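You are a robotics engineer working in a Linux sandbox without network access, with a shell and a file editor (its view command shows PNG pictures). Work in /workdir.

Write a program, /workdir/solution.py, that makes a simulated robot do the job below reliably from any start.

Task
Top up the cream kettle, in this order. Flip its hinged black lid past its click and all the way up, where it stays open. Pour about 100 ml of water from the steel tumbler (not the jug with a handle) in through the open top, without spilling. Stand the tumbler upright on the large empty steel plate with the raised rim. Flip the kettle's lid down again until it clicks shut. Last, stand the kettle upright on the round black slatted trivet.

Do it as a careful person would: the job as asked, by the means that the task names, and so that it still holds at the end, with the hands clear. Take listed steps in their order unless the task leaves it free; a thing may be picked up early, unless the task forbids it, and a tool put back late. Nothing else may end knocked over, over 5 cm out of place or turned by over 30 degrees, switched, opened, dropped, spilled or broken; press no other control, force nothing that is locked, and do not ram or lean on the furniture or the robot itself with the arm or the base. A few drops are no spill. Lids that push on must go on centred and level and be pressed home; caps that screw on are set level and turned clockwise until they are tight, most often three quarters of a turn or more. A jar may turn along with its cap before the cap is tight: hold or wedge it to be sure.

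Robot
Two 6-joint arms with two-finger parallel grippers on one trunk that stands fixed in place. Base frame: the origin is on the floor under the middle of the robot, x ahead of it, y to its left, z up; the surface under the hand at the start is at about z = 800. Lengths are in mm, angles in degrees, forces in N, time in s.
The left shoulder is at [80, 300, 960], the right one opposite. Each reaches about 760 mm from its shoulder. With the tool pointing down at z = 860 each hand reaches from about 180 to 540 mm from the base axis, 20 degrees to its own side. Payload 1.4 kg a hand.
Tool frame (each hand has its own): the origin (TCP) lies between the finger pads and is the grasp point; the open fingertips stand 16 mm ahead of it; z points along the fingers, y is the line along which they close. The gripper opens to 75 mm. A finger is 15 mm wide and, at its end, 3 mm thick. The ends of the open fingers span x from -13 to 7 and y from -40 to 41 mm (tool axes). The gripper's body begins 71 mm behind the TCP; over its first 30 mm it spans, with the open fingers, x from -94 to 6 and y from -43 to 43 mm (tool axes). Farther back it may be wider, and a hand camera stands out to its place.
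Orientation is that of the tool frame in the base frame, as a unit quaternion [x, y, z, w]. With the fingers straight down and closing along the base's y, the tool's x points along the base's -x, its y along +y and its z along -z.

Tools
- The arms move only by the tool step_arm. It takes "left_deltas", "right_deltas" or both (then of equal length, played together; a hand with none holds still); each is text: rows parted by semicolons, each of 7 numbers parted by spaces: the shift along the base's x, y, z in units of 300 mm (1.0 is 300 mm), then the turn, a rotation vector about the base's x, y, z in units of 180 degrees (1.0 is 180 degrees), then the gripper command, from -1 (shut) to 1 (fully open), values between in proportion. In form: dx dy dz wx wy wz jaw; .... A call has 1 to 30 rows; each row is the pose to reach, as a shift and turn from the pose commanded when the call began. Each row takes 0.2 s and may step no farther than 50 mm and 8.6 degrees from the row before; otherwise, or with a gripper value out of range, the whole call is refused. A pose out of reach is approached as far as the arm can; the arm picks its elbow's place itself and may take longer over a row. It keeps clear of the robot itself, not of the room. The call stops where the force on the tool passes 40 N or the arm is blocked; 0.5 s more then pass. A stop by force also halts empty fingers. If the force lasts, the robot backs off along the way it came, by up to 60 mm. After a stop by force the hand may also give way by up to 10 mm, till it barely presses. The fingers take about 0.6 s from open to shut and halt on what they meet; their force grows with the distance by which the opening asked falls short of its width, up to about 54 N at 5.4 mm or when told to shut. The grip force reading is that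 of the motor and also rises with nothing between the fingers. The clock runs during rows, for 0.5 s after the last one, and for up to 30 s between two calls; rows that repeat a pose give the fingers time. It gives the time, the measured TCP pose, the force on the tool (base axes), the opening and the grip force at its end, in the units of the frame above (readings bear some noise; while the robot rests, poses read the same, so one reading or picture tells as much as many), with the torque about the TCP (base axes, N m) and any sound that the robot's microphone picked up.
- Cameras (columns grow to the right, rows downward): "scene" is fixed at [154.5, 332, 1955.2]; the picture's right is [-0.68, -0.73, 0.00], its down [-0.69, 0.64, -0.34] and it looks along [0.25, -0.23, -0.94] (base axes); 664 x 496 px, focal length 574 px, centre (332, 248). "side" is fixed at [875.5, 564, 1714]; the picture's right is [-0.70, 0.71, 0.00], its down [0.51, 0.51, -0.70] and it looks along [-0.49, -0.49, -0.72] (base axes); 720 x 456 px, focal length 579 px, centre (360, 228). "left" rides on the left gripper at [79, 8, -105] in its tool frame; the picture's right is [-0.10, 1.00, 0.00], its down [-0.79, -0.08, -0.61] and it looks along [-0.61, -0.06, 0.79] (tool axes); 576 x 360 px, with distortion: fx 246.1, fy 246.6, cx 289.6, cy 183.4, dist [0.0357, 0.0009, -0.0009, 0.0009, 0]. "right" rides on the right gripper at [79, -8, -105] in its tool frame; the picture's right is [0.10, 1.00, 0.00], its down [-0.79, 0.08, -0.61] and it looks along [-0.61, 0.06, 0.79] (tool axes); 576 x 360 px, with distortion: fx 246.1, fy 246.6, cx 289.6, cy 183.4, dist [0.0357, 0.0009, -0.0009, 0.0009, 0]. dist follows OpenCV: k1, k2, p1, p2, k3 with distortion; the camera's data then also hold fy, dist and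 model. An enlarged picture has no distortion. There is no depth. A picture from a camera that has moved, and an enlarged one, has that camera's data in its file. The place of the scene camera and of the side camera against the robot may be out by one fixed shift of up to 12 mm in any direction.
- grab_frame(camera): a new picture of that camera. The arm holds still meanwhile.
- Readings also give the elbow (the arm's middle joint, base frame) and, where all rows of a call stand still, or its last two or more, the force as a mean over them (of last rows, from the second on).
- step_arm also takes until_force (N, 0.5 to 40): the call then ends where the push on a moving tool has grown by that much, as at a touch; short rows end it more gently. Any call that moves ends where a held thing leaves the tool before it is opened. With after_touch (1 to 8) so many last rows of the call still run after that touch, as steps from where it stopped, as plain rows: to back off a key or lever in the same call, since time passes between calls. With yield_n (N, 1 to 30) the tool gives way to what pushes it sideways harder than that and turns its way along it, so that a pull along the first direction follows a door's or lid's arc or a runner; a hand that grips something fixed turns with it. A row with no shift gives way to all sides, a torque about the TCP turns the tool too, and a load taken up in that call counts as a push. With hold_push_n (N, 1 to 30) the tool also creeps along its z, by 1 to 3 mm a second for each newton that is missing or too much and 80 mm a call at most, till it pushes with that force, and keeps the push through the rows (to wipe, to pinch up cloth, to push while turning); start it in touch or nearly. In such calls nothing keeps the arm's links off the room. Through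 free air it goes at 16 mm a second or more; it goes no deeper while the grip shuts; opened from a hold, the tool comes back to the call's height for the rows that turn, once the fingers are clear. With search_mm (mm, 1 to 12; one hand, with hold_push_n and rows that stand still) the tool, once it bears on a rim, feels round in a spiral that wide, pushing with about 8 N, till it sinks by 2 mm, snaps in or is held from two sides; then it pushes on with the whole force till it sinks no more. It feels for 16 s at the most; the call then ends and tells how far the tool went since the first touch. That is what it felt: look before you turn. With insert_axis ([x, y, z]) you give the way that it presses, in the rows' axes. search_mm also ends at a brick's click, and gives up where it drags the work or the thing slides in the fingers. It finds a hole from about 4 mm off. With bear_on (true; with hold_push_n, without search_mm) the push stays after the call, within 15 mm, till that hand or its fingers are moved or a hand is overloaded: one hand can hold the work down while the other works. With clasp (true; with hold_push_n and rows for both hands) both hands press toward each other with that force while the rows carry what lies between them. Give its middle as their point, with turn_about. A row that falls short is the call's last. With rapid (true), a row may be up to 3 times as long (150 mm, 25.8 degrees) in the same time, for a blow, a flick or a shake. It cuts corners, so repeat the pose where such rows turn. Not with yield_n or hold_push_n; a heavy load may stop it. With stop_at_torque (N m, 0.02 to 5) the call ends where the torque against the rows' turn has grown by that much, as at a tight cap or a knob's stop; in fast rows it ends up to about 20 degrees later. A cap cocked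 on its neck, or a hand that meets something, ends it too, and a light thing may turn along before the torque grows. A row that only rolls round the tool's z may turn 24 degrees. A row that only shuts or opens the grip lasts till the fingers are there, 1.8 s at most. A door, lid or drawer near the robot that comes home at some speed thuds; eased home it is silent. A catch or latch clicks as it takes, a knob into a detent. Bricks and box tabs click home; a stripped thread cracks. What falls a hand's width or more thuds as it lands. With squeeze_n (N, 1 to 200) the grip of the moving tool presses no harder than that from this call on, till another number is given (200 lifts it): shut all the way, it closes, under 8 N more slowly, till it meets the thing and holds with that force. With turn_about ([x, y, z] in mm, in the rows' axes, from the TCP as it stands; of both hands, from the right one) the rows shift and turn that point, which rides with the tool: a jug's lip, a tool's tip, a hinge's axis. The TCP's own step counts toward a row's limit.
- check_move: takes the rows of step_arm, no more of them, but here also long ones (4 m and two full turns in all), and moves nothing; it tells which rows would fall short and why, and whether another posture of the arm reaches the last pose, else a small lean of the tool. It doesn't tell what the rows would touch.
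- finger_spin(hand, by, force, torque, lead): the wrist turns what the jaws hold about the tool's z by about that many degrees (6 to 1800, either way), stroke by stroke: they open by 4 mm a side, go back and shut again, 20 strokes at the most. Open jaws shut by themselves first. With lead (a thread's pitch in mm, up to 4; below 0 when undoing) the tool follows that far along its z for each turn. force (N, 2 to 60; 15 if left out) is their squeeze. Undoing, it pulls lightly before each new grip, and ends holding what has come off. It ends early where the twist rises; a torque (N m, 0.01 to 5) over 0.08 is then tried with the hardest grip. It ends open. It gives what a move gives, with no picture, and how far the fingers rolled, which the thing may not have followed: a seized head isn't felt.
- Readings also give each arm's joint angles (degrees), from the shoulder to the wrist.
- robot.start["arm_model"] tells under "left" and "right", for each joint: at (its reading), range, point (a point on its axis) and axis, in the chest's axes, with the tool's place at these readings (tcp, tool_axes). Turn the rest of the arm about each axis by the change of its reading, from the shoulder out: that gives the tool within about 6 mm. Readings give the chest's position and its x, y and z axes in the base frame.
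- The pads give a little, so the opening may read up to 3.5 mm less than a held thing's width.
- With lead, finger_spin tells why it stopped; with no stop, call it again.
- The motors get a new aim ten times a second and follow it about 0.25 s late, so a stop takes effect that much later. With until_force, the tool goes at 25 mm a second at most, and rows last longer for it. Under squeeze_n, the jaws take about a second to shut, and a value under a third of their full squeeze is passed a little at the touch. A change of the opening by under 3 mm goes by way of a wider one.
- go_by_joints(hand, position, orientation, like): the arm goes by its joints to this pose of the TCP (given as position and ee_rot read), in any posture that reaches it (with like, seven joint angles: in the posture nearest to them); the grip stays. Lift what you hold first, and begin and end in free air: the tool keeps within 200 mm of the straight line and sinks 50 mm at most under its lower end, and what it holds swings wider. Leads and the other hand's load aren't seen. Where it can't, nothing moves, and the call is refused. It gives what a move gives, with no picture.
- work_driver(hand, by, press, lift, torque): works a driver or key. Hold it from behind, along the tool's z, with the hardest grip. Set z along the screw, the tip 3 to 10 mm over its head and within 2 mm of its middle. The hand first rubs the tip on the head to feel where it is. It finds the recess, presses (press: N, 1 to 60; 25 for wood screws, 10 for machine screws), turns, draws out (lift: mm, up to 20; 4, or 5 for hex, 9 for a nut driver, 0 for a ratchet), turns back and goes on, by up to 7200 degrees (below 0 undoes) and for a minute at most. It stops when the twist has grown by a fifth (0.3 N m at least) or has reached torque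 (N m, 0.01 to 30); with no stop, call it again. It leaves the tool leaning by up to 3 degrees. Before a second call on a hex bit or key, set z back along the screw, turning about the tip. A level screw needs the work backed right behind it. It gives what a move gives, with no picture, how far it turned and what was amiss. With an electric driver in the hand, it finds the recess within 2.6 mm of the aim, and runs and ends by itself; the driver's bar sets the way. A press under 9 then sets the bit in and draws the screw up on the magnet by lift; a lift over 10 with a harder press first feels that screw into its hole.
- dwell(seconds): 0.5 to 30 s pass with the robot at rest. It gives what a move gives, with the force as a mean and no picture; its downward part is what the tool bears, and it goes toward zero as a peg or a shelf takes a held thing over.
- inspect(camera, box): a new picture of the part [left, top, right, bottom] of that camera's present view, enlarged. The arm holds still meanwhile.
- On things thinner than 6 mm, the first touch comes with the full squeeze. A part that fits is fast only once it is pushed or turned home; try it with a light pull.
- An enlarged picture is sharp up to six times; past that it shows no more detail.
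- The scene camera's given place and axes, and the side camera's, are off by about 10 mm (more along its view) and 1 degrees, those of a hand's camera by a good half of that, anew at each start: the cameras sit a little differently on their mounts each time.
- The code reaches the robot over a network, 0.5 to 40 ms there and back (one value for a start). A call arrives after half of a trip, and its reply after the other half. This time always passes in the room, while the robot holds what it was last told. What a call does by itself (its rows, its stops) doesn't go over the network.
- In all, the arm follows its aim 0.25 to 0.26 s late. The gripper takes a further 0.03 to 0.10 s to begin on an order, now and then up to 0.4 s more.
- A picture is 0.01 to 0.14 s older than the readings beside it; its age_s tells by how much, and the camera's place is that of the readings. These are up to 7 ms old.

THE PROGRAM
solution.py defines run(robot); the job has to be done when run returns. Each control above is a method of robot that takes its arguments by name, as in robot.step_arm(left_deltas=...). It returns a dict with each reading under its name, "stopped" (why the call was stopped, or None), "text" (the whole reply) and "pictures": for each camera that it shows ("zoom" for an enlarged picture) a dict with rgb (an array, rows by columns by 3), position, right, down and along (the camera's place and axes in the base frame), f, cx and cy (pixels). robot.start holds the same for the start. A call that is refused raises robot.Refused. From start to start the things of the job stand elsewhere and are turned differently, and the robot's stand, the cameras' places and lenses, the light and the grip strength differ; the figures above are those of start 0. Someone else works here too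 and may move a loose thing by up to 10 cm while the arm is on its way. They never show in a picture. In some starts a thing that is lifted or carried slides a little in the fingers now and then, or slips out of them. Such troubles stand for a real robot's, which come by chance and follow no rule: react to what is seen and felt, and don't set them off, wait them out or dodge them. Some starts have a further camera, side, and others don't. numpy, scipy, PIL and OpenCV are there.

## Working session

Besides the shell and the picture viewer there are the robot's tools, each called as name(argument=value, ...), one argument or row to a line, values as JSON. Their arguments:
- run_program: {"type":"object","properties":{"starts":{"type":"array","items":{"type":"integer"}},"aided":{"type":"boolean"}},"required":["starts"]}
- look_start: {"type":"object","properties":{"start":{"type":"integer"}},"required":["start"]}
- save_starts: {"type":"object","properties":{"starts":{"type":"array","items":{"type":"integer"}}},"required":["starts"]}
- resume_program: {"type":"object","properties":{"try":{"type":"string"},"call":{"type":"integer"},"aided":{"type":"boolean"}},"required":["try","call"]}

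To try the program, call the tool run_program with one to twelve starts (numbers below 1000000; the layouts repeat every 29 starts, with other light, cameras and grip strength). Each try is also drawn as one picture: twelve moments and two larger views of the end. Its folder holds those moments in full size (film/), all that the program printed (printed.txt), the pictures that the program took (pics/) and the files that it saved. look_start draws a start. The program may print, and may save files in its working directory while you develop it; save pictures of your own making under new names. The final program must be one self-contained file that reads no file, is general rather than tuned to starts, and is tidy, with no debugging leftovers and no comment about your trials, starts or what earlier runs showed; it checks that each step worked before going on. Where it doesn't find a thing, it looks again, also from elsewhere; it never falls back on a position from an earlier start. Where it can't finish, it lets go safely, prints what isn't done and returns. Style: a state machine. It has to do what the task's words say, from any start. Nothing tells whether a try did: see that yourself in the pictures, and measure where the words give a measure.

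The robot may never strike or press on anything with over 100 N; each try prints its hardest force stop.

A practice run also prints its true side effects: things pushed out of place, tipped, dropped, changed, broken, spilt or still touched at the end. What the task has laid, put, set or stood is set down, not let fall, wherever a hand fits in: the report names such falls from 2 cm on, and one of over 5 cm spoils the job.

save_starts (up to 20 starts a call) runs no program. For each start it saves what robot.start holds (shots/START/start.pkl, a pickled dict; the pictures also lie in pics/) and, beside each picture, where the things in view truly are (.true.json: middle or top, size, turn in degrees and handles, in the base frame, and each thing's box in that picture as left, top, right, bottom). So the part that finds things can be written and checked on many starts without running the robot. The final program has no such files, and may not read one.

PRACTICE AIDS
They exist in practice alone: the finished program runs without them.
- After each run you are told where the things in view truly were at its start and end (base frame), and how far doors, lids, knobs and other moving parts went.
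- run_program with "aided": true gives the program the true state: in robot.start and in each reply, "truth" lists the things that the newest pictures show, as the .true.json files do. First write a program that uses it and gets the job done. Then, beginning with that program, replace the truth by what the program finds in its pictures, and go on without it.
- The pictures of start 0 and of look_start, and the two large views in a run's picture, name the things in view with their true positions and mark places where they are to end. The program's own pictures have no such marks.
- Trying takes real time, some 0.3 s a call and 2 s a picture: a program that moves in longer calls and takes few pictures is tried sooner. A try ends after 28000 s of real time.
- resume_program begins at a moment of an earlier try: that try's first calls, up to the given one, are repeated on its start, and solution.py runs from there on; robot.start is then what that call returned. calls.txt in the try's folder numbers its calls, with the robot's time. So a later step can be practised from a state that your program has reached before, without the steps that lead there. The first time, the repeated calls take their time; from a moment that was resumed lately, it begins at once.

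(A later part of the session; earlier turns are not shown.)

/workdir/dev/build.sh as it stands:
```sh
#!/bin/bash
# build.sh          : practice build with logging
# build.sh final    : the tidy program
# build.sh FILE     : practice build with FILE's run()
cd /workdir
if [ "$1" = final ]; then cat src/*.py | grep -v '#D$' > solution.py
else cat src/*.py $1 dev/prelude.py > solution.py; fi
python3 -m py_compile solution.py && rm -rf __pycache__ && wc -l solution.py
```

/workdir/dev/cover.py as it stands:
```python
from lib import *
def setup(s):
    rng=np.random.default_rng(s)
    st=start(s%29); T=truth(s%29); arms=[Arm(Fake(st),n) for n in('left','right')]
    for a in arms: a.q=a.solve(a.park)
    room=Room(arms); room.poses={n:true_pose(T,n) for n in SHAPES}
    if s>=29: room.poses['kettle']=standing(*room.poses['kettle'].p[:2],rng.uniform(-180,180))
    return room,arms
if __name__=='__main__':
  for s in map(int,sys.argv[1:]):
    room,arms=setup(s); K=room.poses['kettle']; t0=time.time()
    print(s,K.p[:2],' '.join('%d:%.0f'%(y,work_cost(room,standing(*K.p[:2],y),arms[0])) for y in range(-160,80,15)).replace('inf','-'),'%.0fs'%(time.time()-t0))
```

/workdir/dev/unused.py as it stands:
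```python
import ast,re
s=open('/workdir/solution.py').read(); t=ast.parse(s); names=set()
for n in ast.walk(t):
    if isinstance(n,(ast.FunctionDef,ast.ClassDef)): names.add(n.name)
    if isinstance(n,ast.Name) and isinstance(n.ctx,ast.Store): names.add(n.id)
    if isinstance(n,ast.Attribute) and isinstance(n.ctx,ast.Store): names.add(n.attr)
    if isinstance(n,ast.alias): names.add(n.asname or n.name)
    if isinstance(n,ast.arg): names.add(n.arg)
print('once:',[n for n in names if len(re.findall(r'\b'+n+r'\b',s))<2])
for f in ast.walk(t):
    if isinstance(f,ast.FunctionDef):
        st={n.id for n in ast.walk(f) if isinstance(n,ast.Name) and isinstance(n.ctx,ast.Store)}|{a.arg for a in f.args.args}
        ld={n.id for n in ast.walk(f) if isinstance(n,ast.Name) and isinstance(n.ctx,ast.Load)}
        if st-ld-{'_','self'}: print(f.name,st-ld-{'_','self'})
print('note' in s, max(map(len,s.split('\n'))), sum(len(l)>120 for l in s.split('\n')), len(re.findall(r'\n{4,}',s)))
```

```bash
cd /workdir/dev && (nohup ./py dry.py 0 5 8 20 21 9 11 12 13 26 27 28 0 2 3 4 6 7 > /tmp/dryA.txt 2>&1 &) ; (nohup ./py dry.py 1 5 8 20 21 1 10 14 15 16 17 18 19 22 23 24 25 > /tmp/dryB.txt 2>&1 &); sleep 570; cat /tmp/dryA.txt /tmp/dryB.txt
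```

```text
5 0 ok [-2. -2. -1.] [ 5.  0. -3.] turn45/48R m49 c23 | carryR m5 c20 | turn48/48R m49 c19 | lidR m24 c21 | body | takeL m21 c22 | pourL m14 c24 | putL m24 c14 | lidR m33 c26 | turn42/42L m31 c22 | carryR m9 c20 395s
5 1 ok [-2. -0. -1.] [-2.  1. -1.] turn43/42R m43 c23 | carryR m8 c20 | turn35/36R m47 c20 | lidR m20 c25 | body | takeL m21 c23 | pourL m16 c23 | putL m23 c14 | lidR m28 c25 | turn57/54R m42 c24 | carryR m12 c20 391s
```

```bash
cd /workdir && cat src/i_eyes.py | head -150; sed -n 120,219p src/e_arm.py
```

```text
@dataclass
class Finding:
    """A thing's pose (and lid angle) in a view, the share of its outline in view, and of that the share on edges."""
    view: View
    pose: Pose
    lid: float
    share: float
    support: float


class Eyes:
    """Keeps the room's picture of the things, and the arms' errors, true to what the cameras show."""

    SURE = 0.5      # share of an outline that lies on edges when the thing is really there

    def __init__(self, robot, room):
        self.robot, self.room = robot, room
        self.frames = {name: View(picture) for name, picture in robot.start["pictures"].items()}
        self.scene = self.frames["scene"].pose
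        self.usual = dict.fromkeys(SHAPES, 0.0)     # the support that each thing had when first found
        self.doubts = {}                            # where a camera has last missed a thing

    def picture(self, camera, pose, points=None, balls=()):
        """A new view from a camera that stands at pose, enlarged round some points."""
        frame = self.frames[camera].from_pose(pose)
        if points is None:
            return View(self.robot.grab_frame(camera=camera)["pictures"][camera], balls).from_pose(pose)
        uv = np.clip(frame.project(points), 0, frame.size)
        pad = 25 * frame.scale(points.mean(0))
        half = np.clip(((np.ptp(uv, axis=0) / 2 + pad) / frame.size).max(), 1 / 12, 1 / 2) * frame.size
        middle = np.clip((uv.min(0) + uv.max(0)) / 2, half, frame.size - half)
        corners = [int(round(value)) for value in (*(middle - half), *(middle + half))]
        return View(self.robot.inspect(camera=camera, box=corners)["pictures"]["zoom"], balls).from_pose(pose)

    def look(self, points=None, arm=None):
        """A view from overhead, or from an arm's camera."""
        balls = np.vstack([other.balls(other.pose) for other in self.room.arms if other is not arm]) + (0, 0, 0, 6)
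        if arm:
            return self.picture(arm.name, arm.pose @ arm.mount, points, balls)
        return self.picture("scene", self.scene, points, balls)

    def cover(self, *names):
        """All that may hide the things named."""
        room = self.room
        return joined([(fingers(arm.gap) + PALM).placed(arm.pose) for arm in room.arms]
                      + [room.placed(name) for name in room.poses if name not in names])

    def survey(self):
        """Find all things, and the overhead camera's true pose from them and the robot's own stand."""
        given, spread = self.frames["scene"].pose, [3, 3, 3, 0.6, 0.6, 0.6]
        wide = self.look().from_pose(given)
        error, _ = fit(lambda x: [(wide.from_pose(given.nudged(x)), STAND, None)],
                       [0, 0, 0, *aim_error(wide, STAND, None, 24)], spread, (12, 8, 5, 3), np.zeros(6), 800)
        self.scene = given.nudged(error)
        self.room.poses.clear()
        findings = {name: self.find(name, wide=wide.from_pose(self.scene)) for name in SHAPES}
        views = {name: finding.view for name, finding in findings.items() if finding}
        found = dict(self.room.poses)
        parts = {name: (self.room.shape(name), self.cover(name)) for name in views}

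        def poses(x):
            return {name: slid(found[name], x[6 + 3 * k:]) for k, name in enumerate(views)}

        def scene(x):
            camera = given.nudged(x)
            return [(wide.from_pose(camera), STAND, None)] + [
                (views[name].from_pose(camera), parts[name][0].placed(pose), parts[name][1])
                for name, pose in poses(x).items()]

        x, support = fit(scene, [*error] + [0, 0, 0] * len(views), spread + [20, 20, 5] * len(views),
                         (3, 2, 1.5, 1, 1), np.zeros(6 + 3 * len(views)), 800)
        self.scene = given.nudged(x)
        self.room.poses.update(poses(x))
        self.usual.update(zip(views, support[1:]))
        note("survey", x[:6], support * 100); [note_pose("  ", n, p) for n, p in self.room.poses.items()]  #D

    def measure(self, name, pose, arm=None, any_turn=False):
        """Fit a standing thing near a pose."""
        shape, cover, lid = self.room.shape(name), self.cover(name), self.room.lid
        pose = self.room.resting(name, pose)
        view = self.look(pose(KETTLE_BOUNDS if name == "kettle" else shape.points), arm)
        if name == "kettle":
            pose, support, lid = fit_kettle(view, pose, lid, cover, any_turn)
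            shape = kettle_shape(lid)
        else:
            pose, support = fit_standing(view, shape, pose, cover)
        placed = shape.placed(pose)
        whole = Outline(view.unhidden(), placed, 200, border=-1000)
        share = len(Outline(view, placed, 200, cover)) / max(len(whole), 1)
        note_pose("measure", name, pose, "lid", lid, "sup", support, "share", share); note_fit(name, [(view, placed, cover)])  #D
        return Finding(view, pose, lid, share, support)

    def accept(self, name, finding):
        self.room.poses[name], self.room.lid = finding.pose, finding.lid
        return finding

    def convincing(self, name, finding, share_of_usual=0.75):
        return finding.support > max(self.SURE, share_of_usual * self.usual[name])

    def find(self, name, arm=None, wide=None):
        """Search for a thing all over a view."""
        for pose in candidates(wide or self.look(arm=arm), name, self.room.shape(name), self.cover(name))[:3]:
            finding = self.measure(name, pose, arm, any_turn=True)
            if self.convincing(name, finding) and finding.share > 0.25:
                return self.accept(name, finding)
        return None

    def check(self, name):
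        """See whether a thing is where it was, else search for it. Tells whether its place is known."""
        if name not in self.room.poses:
            return bool(self.find(name))
        here = self.measure(name, self.room.poses[name])
        if here.share < 0.4:
            return here.support > self.SURE or bool(self.find(name)) or self.room.bears(name)
        if self.convincing(name, here, 0.9):
            return bool(self.accept(name, here))
        return bool(self.find(name) or here.support > self.SURE and self.accept(name, here))

    def doubt(self, name, camera):
        """Take a thing for moved, unless this camera missed it before and it was then found in the same place."""
        pose, earlier = self.room.poses[name], self.doubts.get((name, camera))
        self.doubts[name, camera] = pose
        if earlier in (None, pose) or length(pose.p - earlier.p) > 5:
            raise Trouble(f"the {name} is not seen where it was")

    def confirm(self, name):
        """Make sure, as far as it shows from overhead, that a thing has not been moved."""
        pose = self.room.poses[name]
        here = self.measure(name, pose)
        turned = name == "kettle" and (abs(wrap(here.pose.yaw - pose.yaw)) > 5
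                                       or here.share > 0.7 and abs(here.lid - self.room.lid) > 15)
        if here.share > 0.2 and (turned or length(here.pose.p - pose.p) > 6 or not self.convincing(name, here, 0.65)):
            self.doubt(name, "scene")

    def water(self, least_clearness=0.65):
        """Millilitres in the standing tumbler, or None if the water's edge does not show so clearly."""
        pose = self.room.poses["tumbler"]
        volume, clearness = read_water(self.look(pose(SHAPES["tumbler"].points)), pose)
        note("water", volume, clearness)  #D
        return volume if clearness > least_clearness else None

    def held_water(self, arm):
        """Millilitres in the tumbler that a hand holds, or None if that does not show or the tumbler has slid."""
        view = self.picture(arm.name, arm.mount)
        pose, slide, support = fit_held(view, arm.load.pose, fingers(arm.gap) + PALM)
        volume, clearness = read_water(view.from_pose(arm.pose @ arm.mount), arm.pose @ pose, 3.0)
        note("held water", volume, clearness, "slide", slide, "sup", support)  #D
        return volume if clearness > 0.6 and slide < 12 and support > self.SURE else None

    def weak_side(self):

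    def reachable(self, pose):
        """A pose, turned about the vertical by as little as brings it within the joints' range."""
        turned = (pose.turned(angle * Z) for angle in sorted(range(-24, 25, 3), key=abs))
        return next((other for other in turned if self.margin(other) > 1), pose)

    def balls(self, pose):
        """Balls that wrap the arm, the gripper's body and the camera, without the fingers."""
        places, axes, _ = self.chain(self.solve(pose))
        return np.vstack([
            string_of_balls(places[1], places[2], 45, 7), string_of_balls(places[2], places[3], 40, 8),
            string_of_balls(places[3], places[4], 40, 3),
            string_of_balls(places[4], places[4] - 60 * axes[4], 42, 3),
            string_of_balls(places[4], pose((-44, 0, -105)), 40, 3),
            string_of_balls(pose((-72, -35, -80)), pose((-16, -35, -80)), 26, 3),
            string_of_balls(pose((-72, 35, -80)), pose((-16, 35, -80)), 26, 3),
            string_of_balls(pose((5, 0, -125)), pose((65, 8 * self.side, -112)), 12, 5),
            [[*pose((84, 8 * self.side, -112)), 22]]])

    def order_for(self, q, weight):
        """The pose to command so that the soft joints come to rest at q."""
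        sag = self.sag(q, weight)
        ahead = q + sag + self.lean * (FRICTION + LOAD_FRICTION * np.abs(sag))
        return self.chain(np.clip(ahead, JOINT_RANGE[:, 0] + 0.5, JOINT_RANGE[:, 1] - 0.5))[2]

    def follow(self, poses, speed=140.0, weight=None, from_aim=False):
        """Go smoothly through poses. Gives the sounds heard.

        As a rule a move begins from where the hand is, so that errors do not add up. Begun from
        the last aim, forces do not add up in touch, and a repeated move comes out the same.
        """
        borne = self.load.weight if self.load else 0.0
        weight = borne if weight is None else weight
        if not from_aim:
            self.aim, self.command = self.pose, self.order_for(self.q, borne)
        way = sum(span(a, b) for a, b in zip([self.aim, *poses], poses))
        orders = self.leg(poses, int(max(way / (0.2 * speed), abs(weight - borne))) + 2, weight)
        return self.send(orders + orders[-1:])

    def leg(self, poses, rows, weight):
        """Orders that lead the aim through poses in so many rows, while the weight borne changes evenly."""
        borne = self.load.weight if self.load else 0.0
        poses = [self.aim, *poses]
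        marks = np.cumsum([0.0] + [span(a, b) + 1e-6 for a, b in zip(poses, poses[1:])])
        q = self.joints(self.aim)
        orders = [self.order_for(q, borne)]
        for time in np.arange(1, rows + 1) / rows:
            place = np.interp(marks[-1] * time ** 2 * (3 - 2 * time), marks, range(len(poses)))
            k = min(int(place), len(poses) - 2)
            before, q = q, self.joints(poses[k].toward(poses[k + 1], place - k))
            self.lean = np.clip(self.lean + (q - before) / 0.15, -1, 1)
            orders += steps_between(orders[-1], self.order_for(q, borne + time * (weight - borne)), 44)
        self.aim = poses[-1]
        if self.load:
            self.load.weight = weight
        return orders[1:]

    def send(self, orders, **options):
        heard = ""
        for first in range(0, len(orders), 30):
            part = orders[first:first + 30]
            rows = [(*(pose.p - self.command.p) / 300, *turn_of(pose.R @ self.command.R.T) / 180,
                     self.jaw / 37.5 - 1) for pose in part]
            text = ";".join(" ".join(f"{value:.6f}" for value in row) for row in rows)
            reply = self.robot.step_arm(**{self.name + "_deltas": text}, **options)
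            self.read(reply)
            self.sent = self.sent.nudged(np.array(rows[-1][:6]) * np.repeat((300, 180), 3))
            self.command = part[-1]
            heard += str(reply.get("heard", ""))
            note_move(self, reply)  #D
            if reply["stopped"]:
                self.aim, self.command, self.sent = self.pose, self.reading, self.reading
                raise Trouble(f"the {self.name} arm was stopped: {reply['stopped']}")
        return heard

    def settle(self, pose, within=2.0, tries=3):
        """Correct the hand's pose in free air till it is near enough."""
        for _ in range(tries):
            if length(self.pose.p - pose.p) < within and span(self.pose, pose) < 2.5 * within:
                return
            self.follow([pose], speed=50)

    def creep(self, start, goal, shares=(0.4, 0.75, 1.0), speed=50.0):
        """Go along a line in legs, each of which makes up for the error of the one before."""
        for share in shares:
            self.follow([start.toward(goal, share)], speed)

    def relax(self):
        """Stop pushing, pulling and bearing: command the pose in which the hand is."""
        self.command, self.lean = self.sent, np.zeros(6)
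        self.send(steps_between(self.sent, self.reading, 12))
        self.aim = self.true_pose(self.solve(self.command), self.error)
        if self.load:
            self.load.weight = 0.0

    def set_jaw(self, gap, squeeze=200):
        self.jaw = gap
        self.send([self.command] * 3, squeeze_n=squeeze)
```

```bash
cd /workdir && dev/build.sh final && python3 dev/unused.py; cp solution.py /tmp/solution_pre052.py; dev/build.sh
```

```text
2066 solution.py
once: ['__add__', '__matmul__', '__len__', '__call__']
False 120 0 0
2158 solution.py
```

run_program(
  starts=[2909,2911,2912,2913,2920,2921,2926,2927,2928,2934],
)

```text
start 2909: the program ran to its end; ended at 465 s after 209 calls; force stops 0; side effects: none; picture: runs/052_start2909/film.png
truly, at the start (base frame, mm): kettle lid middle [501.0, -54.0, 999.0], turned to -0.0 degrees (shut 0.0, open 82.0); steel tumbler middle [574.0, 166.0, 848.0], turned -24.0 degrees; kettle middle [494.0, -27.0, 898.0], turned 107.0 degrees; rimmed steel plate middle [514.0, 406.0, 811.0], turned -2.0 degrees; trivet middle [462.0, -269.0, 809.0], turned -177.0 degrees; kitchen scale tare button middle [679.0, -320.0, 819.0], slid to -0.0 (shut 0.0, open 2.0); spoon middle [682.0, 295.0, 809.0], turned -88.0 degrees; kettle switch middle [580.0, 24.0, 822.0], turned to -0.0 degrees (shut 0.0, open 14.0); noodle saucepan middle [749.0, 382.0, 846.0], turned -87.0 degrees; kitchen scale middle [765.0, -265.0, 809.0], turned -90.0 degrees; school tiffin box lid middle [735.0, 125.0, 852.0], turned -90.0 degrees; school tiffin box middle [735.0, 125.0, 828.0], turned -90.0 degrees; fork middle [798.0, 265.0, 811.0], turned -90.0 degrees; checked dish cloth middle [764.0, -57.0, 802.0], its own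 corners [[660.0, 45.0, 804.0], [662.0, -161.0, 801.0], [869.0, -157.0, 801.0], [865.0, 45.0, 801.0]], 100% lying open
truly, at the end (base frame, mm): kettle lid middle [468.0, -260.0, 1017.0], turned to -0.0 degrees (shut 0.0, open 82.0); steel tumbler middle [513.0, 405.0, 852.0], turned 4.0 degrees; kettle middle [474.0, -287.0, 916.0], turned -76.0 degrees; rimmed steel plate middle [514.0, 406.0, 811.0], turned -2.0 degrees; trivet middle [462.0, -269.0, 809.0], turned -177.0 degrees; kettle switch middle [386.0, -333.0, 840.0], turned to 0.0 degrees (shut 0.0, open 14.0)
truly, parts that move: kettle lid turns from 0 (shut) to 82 (open) degrees: -0 at the start, -0 to 82 on the way, -0 at the end; kitchen scale tare button slides from 0 (shut) to 2 (open) mm: -0 at the start, -0 to -0 on the way, -0 at the end; kettle switch turns from 0 (shut) to 14 (open) degrees: -0 at the start, -0 to -0 on the way, 0 at the end; blender speed dial turns from 0 (shut) to 120 (open) degrees: 0 at the start, 0 to 0 on the way, 0 at the end
About 107 ml have been poured.
The kettle is topped up and stands on the trivet; the tumbler stands on the plate.

start 2911: the program ran to its end; ended at 414 s after 188 calls; force stops 0; side effects: none; picture: runs/052_start2911/film.png
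truly, at the start (base frame, mm): kettle lid middle [516.0, 8.0, 999.0], turned to -0.0 degrees (shut 0.0, open 82.0); steel tumbler middle [460.0, 176.0, 848.0], turned -4.0 degrees; kettle middle [501.0, -16.0, 898.0], turned -121.0 degrees; rimmed steel plate middle [505.0, 405.0, 811.0], turned 68.0 degrees; trivet middle [530.0, -260.0, 809.0], turned -90.0 degrees; kitchen scale tare button middle [679.0, -320.0, 819.0], slid to -0.0 (shut 0.0, open 2.0); kettle switch middle [406.0, 14.0, 822.0], turned to -0.0 degrees (shut 0.0, open 14.0); spoon middle [682.0, 295.0, 809.0], turned -88.0 degrees; noodle saucepan middle [749.0, 382.0, 846.0], turned -87.0 degrees; kitchen scale middle [765.0, -265.0, 809.0], turned -90.0 degrees; school tiffin box lid middle [735.0, 125.0, 852.0], turned -90.0 degrees; school tiffin box middle [735.0, 125.0, 828.0], turned -90.0 degrees; fork middle [798.0, 265.0, 811.0], turned -90.0 degrees
truly, at the end (base frame, mm): kettle lid middle [530.0, -263.0, 1017.0], turned to -0.0 degrees (shut 0.0, open 82.0); steel tumbler middle [505.0, 403.0, 852.0], turned 26.0 degrees; kettle middle [504.0, -275.0, 916.0], turned -154.0 degrees; rimmed steel plate middle [505.0, 405.0, 811.0], turned 68.0 degrees; trivet middle [530.0, -260.0, 809.0], turned -90.0 degrees; kettle switch middle [440.0, -199.0, 840.0], turned to 0.0 degrees (shut 0.0, open 14.0)
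truly, parts that move: kettle lid turns from 0 (shut) to 82 (open) degrees: -0 at the start, -0 to 82 on the way, -0 at the end; kitchen scale tare button slides from 0 (shut) to 2 (open) mm: -0 at the start, -0 to -0 on the way, -0 at the end; kettle switch turns from 0 (shut) to 14 (open) degrees: -0 at the start, -0 to -0 on the way, 0 at the end; blender speed dial turns from 0 (shut) to 120 (open) degrees: 0 at the start, 0 to 0 on the way, 0 at the end; left grocery cupboard door turns from 0 (shut) to 108 (open) degrees: 0 at the start, 0 to 0 on the way, 0 at the end
About 107 ml have been poured.
The kettle is topped up and stands on the trivet; the tumbler stands on the plate.

start 2912: the program ran to its end; ended at 463 s after 207 calls; force stops 0; side effects: none; picture: runs/052_start2912/film.png
truly, at the start (base frame, mm): kettle lid middle [490.0, -80.0, 999.0], turned to -0.0 degrees (shut 0.0, open 82.0); steel tumbler middle [472.0, 135.0, 848.0], turned -89.0 degrees; kettle middle [468.0, -63.0, 898.0], turned 142.0 degrees; rimmed steel plate middle [446.0, 310.0, 811.0], turned 2.0 degrees; trivet middle [489.0, -340.0, 809.0], turned 87.0 degrees; kitchen scale tare button middle [629.0, -370.0, 819.0], slid to -0.0 (shut 0.0, open 2.0); spoon middle [632.0, 245.0, 809.0], turned -88.0 degrees; kettle switch middle [509.0, 28.0, 822.0], turned to -0.0 degrees (shut 0.0, open 14.0); noodle saucepan middle [699.0, 332.0, 846.0], turned -87.0 degrees; kitchen scale middle [715.0, -315.0, 809.0], turned -90.0 degrees; school tiffin box lid middle [685.0, 75.0, 852.0], turned -90.0 degrees; school tiffin box middle [685.0, 75.0, 828.0], turned -90.0 degrees; fork middle [748.0, 215.0, 811.0], turned -90.0 degrees; checked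 dish cloth middle [714.0, -107.0, 802.0], its own corners [[610.0, -5.0, 804.0], [612.0, -211.0, 801.0], [819.0, -207.0, 801.0], [815.0, -5.0, 801.0]], 100% lying open; masala cup middle [805.0, 275.0, 811.0], turned -90.0 degrees; batter pot middle [700.0, 610.0, 846.0], turned -90.0 degrees
truly, at the end (base frame, mm): kettle lid middle [484.0, -316.0, 1017.0], turned to -0.0 degrees (shut 0.0, open 82.0); steel tumbler middle [444.0, 309.0, 852.0], turned -73.0 degrees; kettle middle [487.0, -343.0, 916.0], turned -82.0 degrees; rimmed steel plate middle [446.0, 310.0, 811.0], turned 2.0 degrees; trivet middle [489.0, -340.0, 809.0], turned 87.0 degrees; kettle switch middle [395.0, -380.0, 840.0], turned to 0.0 degrees (shut 0.0, open 14.0)
truly, parts that move: kettle lid turns from 0 (shut) to 82 (open) degrees: -0 at the start, -0 to 82 on the way, -0 at the end; kitchen scale tare button slides from 0 (shut) to 2 (open) mm: -0 at the start, -0 to -0 on the way, -0 at the end; kettle switch turns from 0 (shut) to 14 (open) degrees: -0 at the start, -0 to -0 on the way, 0 at the end; blender speed dial turns from 0 (shut) to 120 (open) degrees: 0 at the start, 0 to 0 on the way, 0 at the end
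About 100 ml have been poured.
The kettle is topped up and stands on the trivet; the tumbler stands on the plate.

start 2913: the program ran to its end; ended at 462 s after 205 calls; force stops 0; side effects: none; picture: runs/052_start2913/film.png
truly, at the start (base frame, mm): kettle lid middle [502.0, -76.0, 999.0], turned to -0.0 degrees (shut 0.0, open 82.0); steel tumbler middle [431.0, 99.0, 848.0], turned 27.0 degrees; kettle middle [529.0, -69.0, 898.0], turned 15.0 degrees; rimmed steel plate middle [496.0, 416.0, 811.0], turned 90.0 degrees; trivet middle [496.0, -336.0, 809.0], turned -163.0 degrees; kettle switch middle [578.0, -156.0, 822.0], turned to -0.0 degrees (shut 0.0, open 14.0); kitchen scale tare button middle [679.0, -370.0, 819.0], slid to -0.0 (shut 0.0, open 2.0); spoon middle [682.0, 245.0, 809.0], turned -88.0 degrees; noodle saucepan middle [749.0, 332.0, 846.0], turned -87.0 degrees; kitchen scale middle [765.0, -315.0, 809.0], turned -90.0 degrees; school tiffin box lid middle [735.0, 75.0, 852.0], turned -90.0 degrees; school tiffin box middle [735.0, 75.0, 828.0], turned -90.0 degrees; fork middle [798.0, 215.0, 811.0], turned -90.0 degrees; checked dish cloth middle [764.0, -107.0, 802.0], its own corners [[660.0, -5.0, 804.0], [662.0, -211.0, 801.0], [869.0, -207.0, 801.0], [865.0, -5.0, 801.0]], 100% lying open
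truly, at the end (base frame, mm): kettle lid middle [501.0, -335.0, 1017.0], turned to -0.0 degrees (shut 0.0, open 82.0); steel tumbler middle [492.0, 415.0, 852.0], turned 70.0 degrees; kettle middle [507.0, -362.0, 916.0], turned -78.0 degrees; rimmed steel plate middle [496.0, 416.0, 811.0], turned 90.0 degrees; trivet middle [496.0, -336.0, 809.0], turned -163.0 degrees; kettle switch middle [417.0, -405.0, 840.0], turned to 0.0 degrees (shut 0.0, open 14.0)
truly, parts that move: kettle lid turns from 0 (shut) to 82 (open) degrees: -0 at the start, -0 to 82 on the way, -0 at the end; kettle switch turns from 0 (shut) to 14 (open) degrees: -0 at the start, -0 to -0 on the way, 0 at the end; kitchen scale tare button slides from 0 (shut) to 2 (open) mm: -0 at the start, -0 to -0 on the way, -0 at the end; blender speed dial turns from 0 (shut) to 120 (open) degrees: 0 at the start, 0 to 0 on the way, 0 at the end; left grocery cupboard door turns from 0 (shut) to 108 (open) degrees: 0 at the start, 0 to 0 on the way, 0 at the end
About 107 ml have been poured.
turn_kettle: the kettle is not seen where it was
The kettle is topped up and stands on the trivet; the tumbler stands on the plate.

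start 2920: the program ran to its end; ended at 474 s after 218 calls; force stops 0; side effects: none; picture: runs/052_start2920/film.png
truly, at the start (base frame, mm): kettle lid middle [571.0, -155.0, 999.0], turned to -0.0 degrees (shut 0.0, open 82.0); steel tumbler middle [655.0, 63.0, 848.0], turned -115.0 degrees; kettle middle [565.0, -127.0, 898.0], turned 102.0 degrees; rimmed steel plate middle [582.0, 258.0, 811.0], turned -79.0 degrees; trivet middle [630.0, -360.0, 809.0], turned -90.0 degrees; kettle switch middle [655.0, -84.0, 822.0], turned to -0.0 degrees (shut 0.0, open 14.0); kitchen scale tare button middle [779.0, -420.0, 819.0], slid to -0.0 (shut 0.0, open 2.0); spoon middle [782.0, 195.0, 809.0], turned -88.0 degrees
truly, at the end (base frame, mm): kettle lid middle [633.0, -361.0, 1017.0], turned to -0.0 degrees (shut 0.0, open 82.0); steel tumbler middle [582.0, 261.0, 852.0], turned -102.0 degrees; kettle middle [606.0, -367.0, 916.0], turned -167.0 degrees; rimmed steel plate middle [582.0, 258.0, 811.0], turned -79.0 degrees; trivet middle [630.0, -360.0, 809.0], turned -90.0 degrees; kettle switch middle [560.0, -278.0, 840.0], turned to 0.0 degrees (shut 0.0, open 14.0)
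truly, parts that move: kettle lid turns from 0 (shut) to 82 (open) degrees: -0 at the start, -0 to 82 on the way, -0 at the end; kettle switch turns from 0 (shut) to 14 (open) degrees: -0 at the start, -0 to -0 on the way, 0 at the end; kitchen scale tare button slides from 0 (shut) to 2 (open) mm: -0 at the start, -0 to -0 on the way, -0 at the end; blender speed dial turns from 0 (shut) to 120 (open) degrees: 0 at the start, 0 to 0 on the way, 0 at the end
About 102 ml have been poured.
The kettle is topped up and stands on the trivet; the tumbler stands on the plate.

start 2921: the program ran to its end; ended at 365 s after 172 calls; force stops 0; side effects: none; picture: runs/052_start2921/film.png
truly, at the start (base frame, mm): kettle lid middle [527.0, -72.0, 999.0], turned to -0.0 degrees (shut 0.0, open 82.0); steel tumbler middle [575.0, 83.0, 848.0], turned -147.0 degrees; kettle middle [526.0, -100.0, 898.0], turned -91.0 degrees; rimmed steel plate middle [555.0, 342.0, 811.0], turned -10.0 degrees; trivet middle [560.0, -330.0, 809.0], turned -86.0 degrees; kettle switch middle [429.0, -123.0, 822.0], turned to -0.0 degrees (shut 0.0, open 14.0); kitchen scale tare button middle [729.0, -370.0, 819.0], slid to -0.0 (shut 0.0, open 2.0); spoon middle [732.0, 245.0, 809.0], turned -88.0 degrees; noodle saucepan middle [799.0, 332.0, 846.0], turned -87.0 degrees; kitchen scale middle [815.0, -315.0, 809.0], turned -90.0 degrees
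truly, at the end (base frame, mm): kettle lid middle [560.0, -333.0, 1017.0], turned to -0.0 degrees (shut 0.0, open 82.0); steel tumbler middle [554.0, 345.0, 852.0], turned -119.0 degrees; kettle middle [533.0, -341.0, 916.0], turned -161.0 degrees; rimmed steel plate middle [555.0, 342.0, 811.0], turned -10.0 degrees; trivet middle [560.0, -330.0, 809.0], turned -86.0 degrees; kettle switch middle [479.0, -258.0, 840.0], turned to 0.0 degrees (shut 0.0, open 14.0)
truly, parts that move: kettle lid turns from 0 (shut) to 82 (open) degrees: -0 at the start, -0 to 82 on the way, -0 at the end; kettle switch turns from 0 (shut) to 14 (open) degrees: -0 at the start, -0 to -0 on the way, 0 at the end; kitchen scale tare button slides from 0 (shut) to 2 (open) mm: -0 at the start, -0 to -0 on the way, -0 at the end; blender speed dial turns from 0 (shut) to 120 (open) degrees: 0 at the start, 0 to 0 on the way, 0 at the end; left grocery cupboard door turns from 0 (shut) to 108 (open) degrees: 0 at the start, 0 to 0 on the way, 0 at the end
About 102 ml have been poured.
The kettle is topped up and stands on the trivet; the tumbler stands on the plate.

start 2926: the program ran to its end; ended at 435 s after 197 calls; force stops 0; side effects: none; picture: runs/052_start2926/film.png
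truly, at the start (base frame, mm): kettle lid middle [502.0, 4.0, 999.0], turned to -0.0 degrees (shut 0.0, open 82.0); steel tumbler middle [459.0, 152.0, 848.0], turned 168.0 degrees; kettle middle [474.0, 5.0, 898.0], turned 180.0 degrees; rimmed steel plate middle [484.0, 340.0, 811.0], turned -174.0 degrees; trivet middle [492.0, -299.0, 809.0], turned 5.0 degrees; kettle switch middle [450.0, 102.0, 822.0], turned to -0.0 degrees (shut 0.0, open 14.0); kitchen scale tare button middle [679.0, -320.0, 819.0], slid to -0.0 (shut 0.0, open 2.0); spoon middle [682.0, 295.0, 809.0], turned -88.0 degrees; noodle saucepan middle [749.0, 382.0, 846.0], turned -87.0 degrees; kitchen scale middle [765.0, -265.0, 809.0], turned -90.0 degrees; school tiffin box lid middle [735.0, 125.0, 852.0], turned -90.0 degrees; school tiffin box middle [735.0, 125.0, 828.0], turned -90.0 degrees; fork middle [798.0, 265.0, 811.0], turned -90.0 degrees; checked dish cloth middle [764.0, -57.0, 802.0], its own corners [[660.0, 45.0, 804.0], [662.0, -161.0, 801.0], [869.0, -157.0, 801.0], [865.0, 45.0, 801.0]], 100% lying open
truly, at the end (base frame, mm): kettle lid middle [480.0, -276.0, 1017.0], turned to -0.0 degrees (shut 0.0, open 82.0); steel tumbler middle [482.0, 338.0, 852.0], turned -169.0 degrees; kettle middle [487.0, -303.0, 916.0], turned -76.0 degrees; rimmed steel plate middle [484.0, 340.0, 811.0], turned -174.0 degrees; trivet middle [492.0, -299.0, 809.0], turned 5.0 degrees; kettle switch middle [399.0, -350.0, 840.0], turned to 0.0 degrees (shut 0.0, open 14.0)
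truly, parts that move: kettle lid turns from 0 (shut) to 82 (open) degrees: -0 at the start, -0 to 82 on the way, -0 at the end; kettle switch turns from 0 (shut) to 14 (open) degrees: -0 at the start, -0 to -0 on the way, 0 at the end; kitchen scale tare button slides from 0 (shut) to 2 (open) mm: -0 at the start, -0 to -0 on the way, -0 at the end; blender speed dial turns from 0 (shut) to 120 (open) degrees: 0 at the start, 0 to 0 on the way, 0 at the end; left grocery cupboard door turns from 0 (shut) to 108 (open) degrees: 0 at the start, 0 to 0 on the way, 0 at the end; blender drive turns from 0 (shut) to 180 (open) degrees: 0 at the start, 0 to 0 on the way, 0 at the end
About 105 ml have been poured.
The kettle is topped up and stands on the trivet; the tumbler stands on the plate.

start 2927: the program ran to its end; ended at 536 s after 233 calls; force stops 0; side effects: none; picture: runs/052_start2927/film.png
truly, at the start (base frame, mm): kettle lid middle [531.0, -103.0, 999.0], turned to -0.0 degrees (shut 0.0, open 82.0); steel tumbler middle [516.0, 119.0, 848.0], turned 55.0 degrees; kettle middle [534.0, -75.0, 898.0], turned 84.0 degrees; rimmed steel plate middle [565.0, 338.0, 811.0], turned -87.0 degrees; trivet middle [558.0, -338.0, 809.0], turned 78.0 degrees; kettle switch middle [633.0, -61.0, 822.0], turned to -0.0 degrees (shut 0.0, open 14.0); kitchen scale tare button middle [729.0, -370.0, 819.0], slid to -0.0 (shut 0.0, open 2.0); spoon middle [732.0, 245.0, 809.0], turned -88.0 degrees; noodle saucepan middle [799.0, 332.0, 846.0], turned -87.0 degrees; kitchen scale middle [815.0, -315.0, 809.0], turned -90.0 degrees
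truly, at the end (base frame, mm): kettle lid middle [559.0, -334.0, 1017.0], turned to -0.0 degrees (shut 0.0, open 82.0); steel tumbler middle [566.0, 337.0, 852.0], turned 81.0 degrees; kettle middle [532.0, -342.0, 916.0], turned -163.0 degrees; rimmed steel plate middle [565.0, 338.0, 811.0], turned -87.0 degrees; trivet middle [558.0, -338.0, 809.0], turned 78.0 degrees; kettle switch middle [481.0, -256.0, 840.0], turned to 0.0 degrees (shut 0.0, open 14.0)
truly, parts that move: kettle lid turns from 0 (shut) to 82 (open) degrees: -0 at the start, -0 to 82 on the way, -0 at the end; kettle switch turns from 0 (shut) to 14 (open) degrees: -0 at the start, -0 to -0 on the way, 0 at the end; kitchen scale tare button slides from 0 (shut) to 2 (open) mm: -0 at the start, -0 to -0 on the way, -0 at the end; blender speed dial turns from 0 (shut) to 120 (open) degrees: 0 at the start, 0 to 0 on the way, 0 at the end; left grocery cupboard door turns from 0 (shut) to 108 (open) degrees: 0 at the start, 0 to 0 on the way, 0 at the end
About 105 ml have been poured.
The kettle is topped up and stands on the trivet; the tumbler stands on the plate.

start 2928: the program ran to its end; ended at 408 s after 187 calls; force stops 0; side effects: none; picture: runs/052_start2928/film.png
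truly, at the start (base frame, mm): kettle lid middle [465.0, -51.0, 999.0], turned to -0.0 degrees (shut 0.0, open 82.0); steel tumbler middle [432.0, 138.0, 848.0], turned 117.0 degrees; kettle middle [493.0, -53.0, 898.0], turned -4.0 degrees; rimmed steel plate middle [437.0, 419.0, 811.0], turned -17.0 degrees; trivet middle [468.0, -244.0, 809.0], turned -1.0 degrees; kettle switch middle [510.0, -151.0, 822.0], turned to -0.0 degrees (shut 0.0, open 14.0); kitchen scale tare button middle [629.0, -320.0, 819.0], slid to -0.0 (shut 0.0, open 2.0); spoon middle [632.0, 295.0, 809.0], turned -88.0 degrees; noodle saucepan middle [699.0, 382.0, 846.0], turned -87.0 degrees; kitchen scale middle [715.0, -265.0, 809.0], turned -90.0 degrees; school tiffin box lid middle [685.0, 125.0, 852.0], turned -90.0 degrees; school tiffin box middle [685.0, 125.0, 828.0], turned -90.0 degrees; fork middle [748.0, 265.0, 811.0], turned -90.0 degrees; checked dish cloth middle [714.0, -57.0, 802.0], its own corners [[610.0, 45.0, 804.0], [612.0, -161.0, 801.0], [819.0, -157.0, 801.0], [815.0, 45.0, 801.0]], 100% lying open; masala cup middle [805.0, 325.0, 811.0], turned -90.0 degrees
truly, at the end (base frame, mm): kettle lid middle [468.0, -247.0, 1017.0], turned to -0.0 degrees (shut 0.0, open 82.0); steel tumbler middle [439.0, 417.0, 852.0], turned 158.0 degrees; kettle middle [443.0, -260.0, 916.0], turned -151.0 degrees; rimmed steel plate middle [437.0, 419.0, 811.0], turned -17.0 degrees; trivet middle [468.0, -244.0, 809.0], turned -1.0 degrees; kettle switch middle [375.0, -187.0, 840.0], turned to 0.0 degrees (shut 0.0, open 14.0)
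truly, parts that move: kettle lid turns from 0 (shut) to 82 (open) degrees: -0 at the start, -0 to 82 on the way, -0 at the end; kettle switch turns from 0 (shut) to 14 (open) degrees: -0 at the start, -0 to -0 on the way, 0 at the end; kitchen scale tare button slides from 0 (shut) to 2 (open) mm: -0 at the start, -0 to -0 on the way, -0 at the end; blender speed dial turns from 0 (shut) to 120 (open) degrees: 0 at the start, 0 to 0 on the way, 0 at the end; left grocery cupboard door turns from 0 (shut) to 108 (open) degrees: 0 at the start, 0 to 0 on the way, 0 at the end
About 101 ml have been poured.
The kettle is topped up and stands on the trivet; the tumbler stands on the plate.

start 2934: the program ran to its end; ended at 546 s after 239 calls; force stops 0; side effects: none; picture: runs/052_start2934/film.png
truly, at the start (base frame, mm): kettle lid middle [549.0, -128.0, 999.0], turned to -0.0 degrees (shut 0.0, open 82.0); steel tumbler middle [496.0, 65.0, 848.0], turned -20.0 degrees; kettle middle [521.0, -124.0, 898.0], turned 172.0 degrees; rimmed steel plate middle [499.0, 311.0, 811.0], turned 7.0 degrees; trivet middle [487.0, -334.0, 809.0], turned 89.0 degrees; kitchen scale tare button middle [679.0, -370.0, 819.0], slid to -0.0 (shut 0.0, open 2.0); kettle switch middle [510.0, -25.0, 822.0], turned to -0.0 degrees (shut 0.0, open 14.0); spoon middle [682.0, 245.0, 809.0], turned -88.0 degrees; noodle saucepan middle [749.0, 332.0, 846.0], turned -87.0 degrees; kitchen scale middle [765.0, -315.0, 809.0], turned -90.0 degrees; school tiffin box lid middle [735.0, 75.0, 852.0], turned -90.0 degrees; school tiffin box middle [735.0, 75.0, 828.0], turned -90.0 degrees; fork middle [798.0, 215.0, 811.0], turned -90.0 degrees; checked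 dish cloth middle [764.0, -107.0, 802.0], its own corners [[660.0, -5.0, 804.0], [662.0, -211.0, 801.0], [869.0, -207.0, 801.0], [865.0, -5.0, 801.0]], 100% lying open
truly, at the end (base frame, mm): kettle lid middle [488.0, -337.0, 1017.0], turned to -0.0 degrees (shut 0.0, open 82.0); steel tumbler middle [495.0, 309.0, 852.0], turned 10.0 degrees; kettle middle [461.0, -344.0, 916.0], turned -164.0 degrees; rimmed steel plate middle [499.0, 311.0, 811.0], turned 7.0 degrees; trivet middle [487.0, -334.0, 809.0], turned 89.0 degrees; kettle switch middle [411.0, -258.0, 840.0], turned to 0.0 degrees (shut 0.0, open 14.0)
truly, parts that move: kettle lid turns from 0 (shut) to 82 (open) degrees: -0 at the start, -0 to 82 on the way, -0 at the end; kitchen scale tare button slides from 0 (shut) to 2 (open) mm: -0 at the start, -0 to -0 on the way, -0 at the end; kettle switch turns from 0 (shut) to 14 (open) degrees: -0 at the start, -0 to -0 on the way, 0 at the end; blender speed dial turns from 0 (shut) to 120 (open) degrees: 0 at the start, 0 to 0 on the way, 0 at the end
About 107 ml have been poured.
The kettle is topped up and stands on the trivet; the tumbler stands on the plate.
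```

```bash
cd /workdir; cat /tmp/dryA.txt /tmp/dryB.txt | sed -E 's/ +/ /g' | cut -c1-300; dev/lg 052 "TROUBLE|held water|tilted|regrip|hop|seat" 130; dev/lg 052_start2913 | grep -B6 -A4 TROUBLE
```

```text
5 0 ok [-2. -2. -1.] [ 5. 0. -3.] turn45/48R m49 c23 | carryR m5 c20 | turn48/48R m49 c19 | lidR m24 c21 | body | takeL m21 c22 | pourL m14 c24 | putL m24 c14 | lidR m33 c26 | turn42/42L m31 c22 | carryR m9 c20 395s
8 0 ok [-5. -2. -3.] [ 4. 1. -0.] turn96/192R m24 c25 | turn96/96R m25 c22 | lidR m25 c25 | body | takeL m21 c10 | pourL m10 c24 | putL m27 c14 | lidR m29 c25 | turn57/54R m46 c26 | carryR m8 c11 2957s
20 0 ok [-1. 2. 3.] [ 3. -0. 0.] turn81/168R m24 c19 | turn83/84R m24 c20 | lidR m25 c25 | RIM | takeL m23 c50 | pourL m18 c26 | putL m64 c50 | lidR m32 c25 | turn-57/-54R m42 c19 | carryR m10 c28 736s
5 1 ok [-2. -0. -1.] [-2. 1. -1.] turn43/42R m43 c23 | carryR m8 c20 | turn35/36R m47 c20 | lidR m20 c25 | body | takeL m21 c23 | pourL m16 c23 | putL m23 c14 | lidR m28 c25 | turn57/54R m42 c24 | carryR m12 c20 391s
8 1 ok [-1. -1. 5.] [-5. -2. -2.] turn73/216R m28 c24 | turn70/144R m30 c21 | turn72/72R m30 c19 | lidR m25 c20 | body | takeL m15 c10 | pourL m10 c20 | putL m21 c14 | lidR m24 c24 | turn31/30R m45 c23 | carryR m10 c20 3615s
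## 052_start2909
[118 302s] tilted tumbler [ 611.9 15.1 1032. -44.5 67.8] 33.35 68.14 TRUE None
[120 304s] held water 63.56 0.79 slide 0.83 sup 0.94
[192 434s] seat [-0.9 -1.7 0.2]
[196 446s] hop kettle [ 465.7 -256.5 820.2 -76. 0.9] gap 24.6 TRUE None
## 052_start2911
[96 239s] tilted tumbler [ 617.4 75.9 1026.9 -38.5 67.1] 32.87 67.81 TRUE None
[98 242s] held water 51.99 0.79 slide 0.9 sup 0.89
[171 384s] seat [-1.1 -0. 2.4]
[175 396s] hop kettle [ 532.5 -259.3 816.7 -154.1 0.2] gap 24.5 TRUE None
## 052_start2912
[116 299s] tilted tumbler [ 598.5 -3.4 1024.6 -43.3 67.5] 32.87 67.81 TRUE None
[118 301s] held water 68.49 0.79 slide 0.65 sup 0.92
[190 433s] seat [-1.5 -0.9 0.8]
[194 444s] hop kettle [ 484.7 -313.9 818.7 -84.1 0.4] gap 23.6 TRUE None
## 052_start2913
[96 240s] tilted tumbler [ 601.6 -6.7 1024.9 -43.1 67.1] 32.87 67.81 TRUE None
[98 243s] held water 55.56 0.8 slide 0.32 sup 0.85
[142 327s] TROUBLE the kettle is not seen where it was
[188 431s] seat [-1.8 -2.6 0.5]
[192 443s] hop kettle [ 492.1 -330.5 820.7 -77.6 1.3] gap 24.4 TRUE None
## 052_start2920
[116 295s] tilted tumbler [ 684.4 -93.9 1032.3 -46.5 67.4] 32.87 67.81 TRUE None
[118 298s] held water 195.02 0.01 slide 0.2 sup 0.84
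[190 423s] seat [-0.3 1.1 1.3]
[194 435s] hop kettle [ 668.2 -357.6 887.7 -168.4 12.7] gap 32.0 TRUE None
[203 450s] hop kettle [ 639.4 -359.2 850.5 -167.6 20.6] gap 31.7 TRUE None
## 052_start2921
[77 189s] tilted tumbler [ 637. -6.4 1021. -43.5 66.8] 32.87 67.81 TRUE None
[79 192s] held water 70.98 0.75 slide 1.85 sup 0.91
[81 198s] tilted tumbler [ 637.9 -7.4 1027.7 -44.8 68.4] 32.87 69.06 TRUE None
[83 201s] held water 56.86 0.75 slide 1.62 sup 0.91
[155 335s] seat [-1.6 0.7 0.9]
[159 347s] hop kettle [ 563.9 -329.5 818.9 -160.9 0.3] gap 23.8 TRUE None
## 052_start2926
[96 246s] tilted tumbler [ 612.5 63.9 1019.9 -39.1 66.8] 32.87 67.81 TRUE None
[98 248s] held water 71.14 0.81 slide 0.11 sup 0.89
[100 254s] tilted tumbler [ 614.1 64.3 1025.9 -40.2 68.5] 32.87 69.09 TRUE None
[102 257s] held water 62.04 0.81 slide 0.25 sup 0.89
[174 392s] seat [-2. -2.1 0.2]
[178 403s] hop kettle [ 477.6 -270.8 818.6 -74.9 1. ] gap 23.4 TRUE None
[184 416s] hop kettle [ 478.8 -272.3 817.2 -75.2 0.9] gap 23.4 TRUE None
## 052_start2927
[138 368s] tilted tumbler [ 645.9 -56.2 1014.9 -46. 66.7] 32.87 67.81 TRUE None
[140 371s] held water 73.73 0.87 slide 0.54 sup 0.96
[142 377s] tilted tumbler [ 646.3 -56.3 1019.2 -47.7 68.6] 32.87 69.53 TRUE None
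[144 379s] held water 62.07 0.81 slide 0.08 sup 0.96
[216 507s] seat [-0.9 -0.7 0.4]
[220 518s] hop kettle [ 565.3 -331.5 818.7 -163. 0.5] gap 24.0 TRUE None
## 052_start2928
[96 234s] tilted tumbler [ 552.8 40.8 1027.9 -38.6 67.8] 33.35 68.14 TRUE None
[98 237s] held water 56.89 0.79 slide 1.68 sup 0.92
[170 378s] seat [-0.6 -0.4 2.6]
[174 390s] hop kettle [ 471.6 -244.2 818.3 -151.5 0.4] gap 24.5 TRUE None
## 052_start2934
[66 174s] seat [-1.2 -0. 1. ]
[70 185s] hop kettle [ 510.7 -93.4 800.9 -138.8 0.6] gap 23.9 TRUE None
[144 370s] tilted tumbler [ 627.7 -45.2 1022.3 -46.8 67.2] 33.35 68.14 TRUE None
[146 373s] held water 69.85 0.78 slide 0.48 sup 0.91
[148 379s] tilted tumbler [ 628.4 -45.8 1027.9 -47.8 68.8] 33.35 69.49 TRUE None
[150 382s] held water 53.15 0.79 slide 0.81 sup 0.91
[222 518s] seat [ 0. -1.4 2.4]
[226 529s] hop kettle [ 491.2 -335.7 818.6 -164.5 0.3] gap 24.4 TRUE None
[138 308s] weak side [0. 0. 0.]
[138 308s] carry cost 110.89 turn 42
[138 308s] ===== turn_kettle
[138 308s] plan turn the kettle left 0 margin 34 clear 23
[140 324s] measure kettle [501.9 -83.4 800. -79.8 0. ] lid 0.0 sup 0.77 share 0.9 TRUE None
[142 327s] measure kettle [502.3 -82.5 800. -77. 0. ] lid 82.0 sup 0.5 share 0.67 TRUE None
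[142 327s] TROUBLE the kettle is not seen where it was
[142 327s] ===== recover
[143 327s] measure kettle [502.2 -82.5 800. -77. 0. ] lid 82.0 sup 0.51 share 0.7 TRUE None
[145 327s] measure kettle [502.2 -82.5 800. -77.2 0. ] lid 82.0 sup 0.51 share 0.69 TRUE None
[146 327s] lean 5.49 0.01
```

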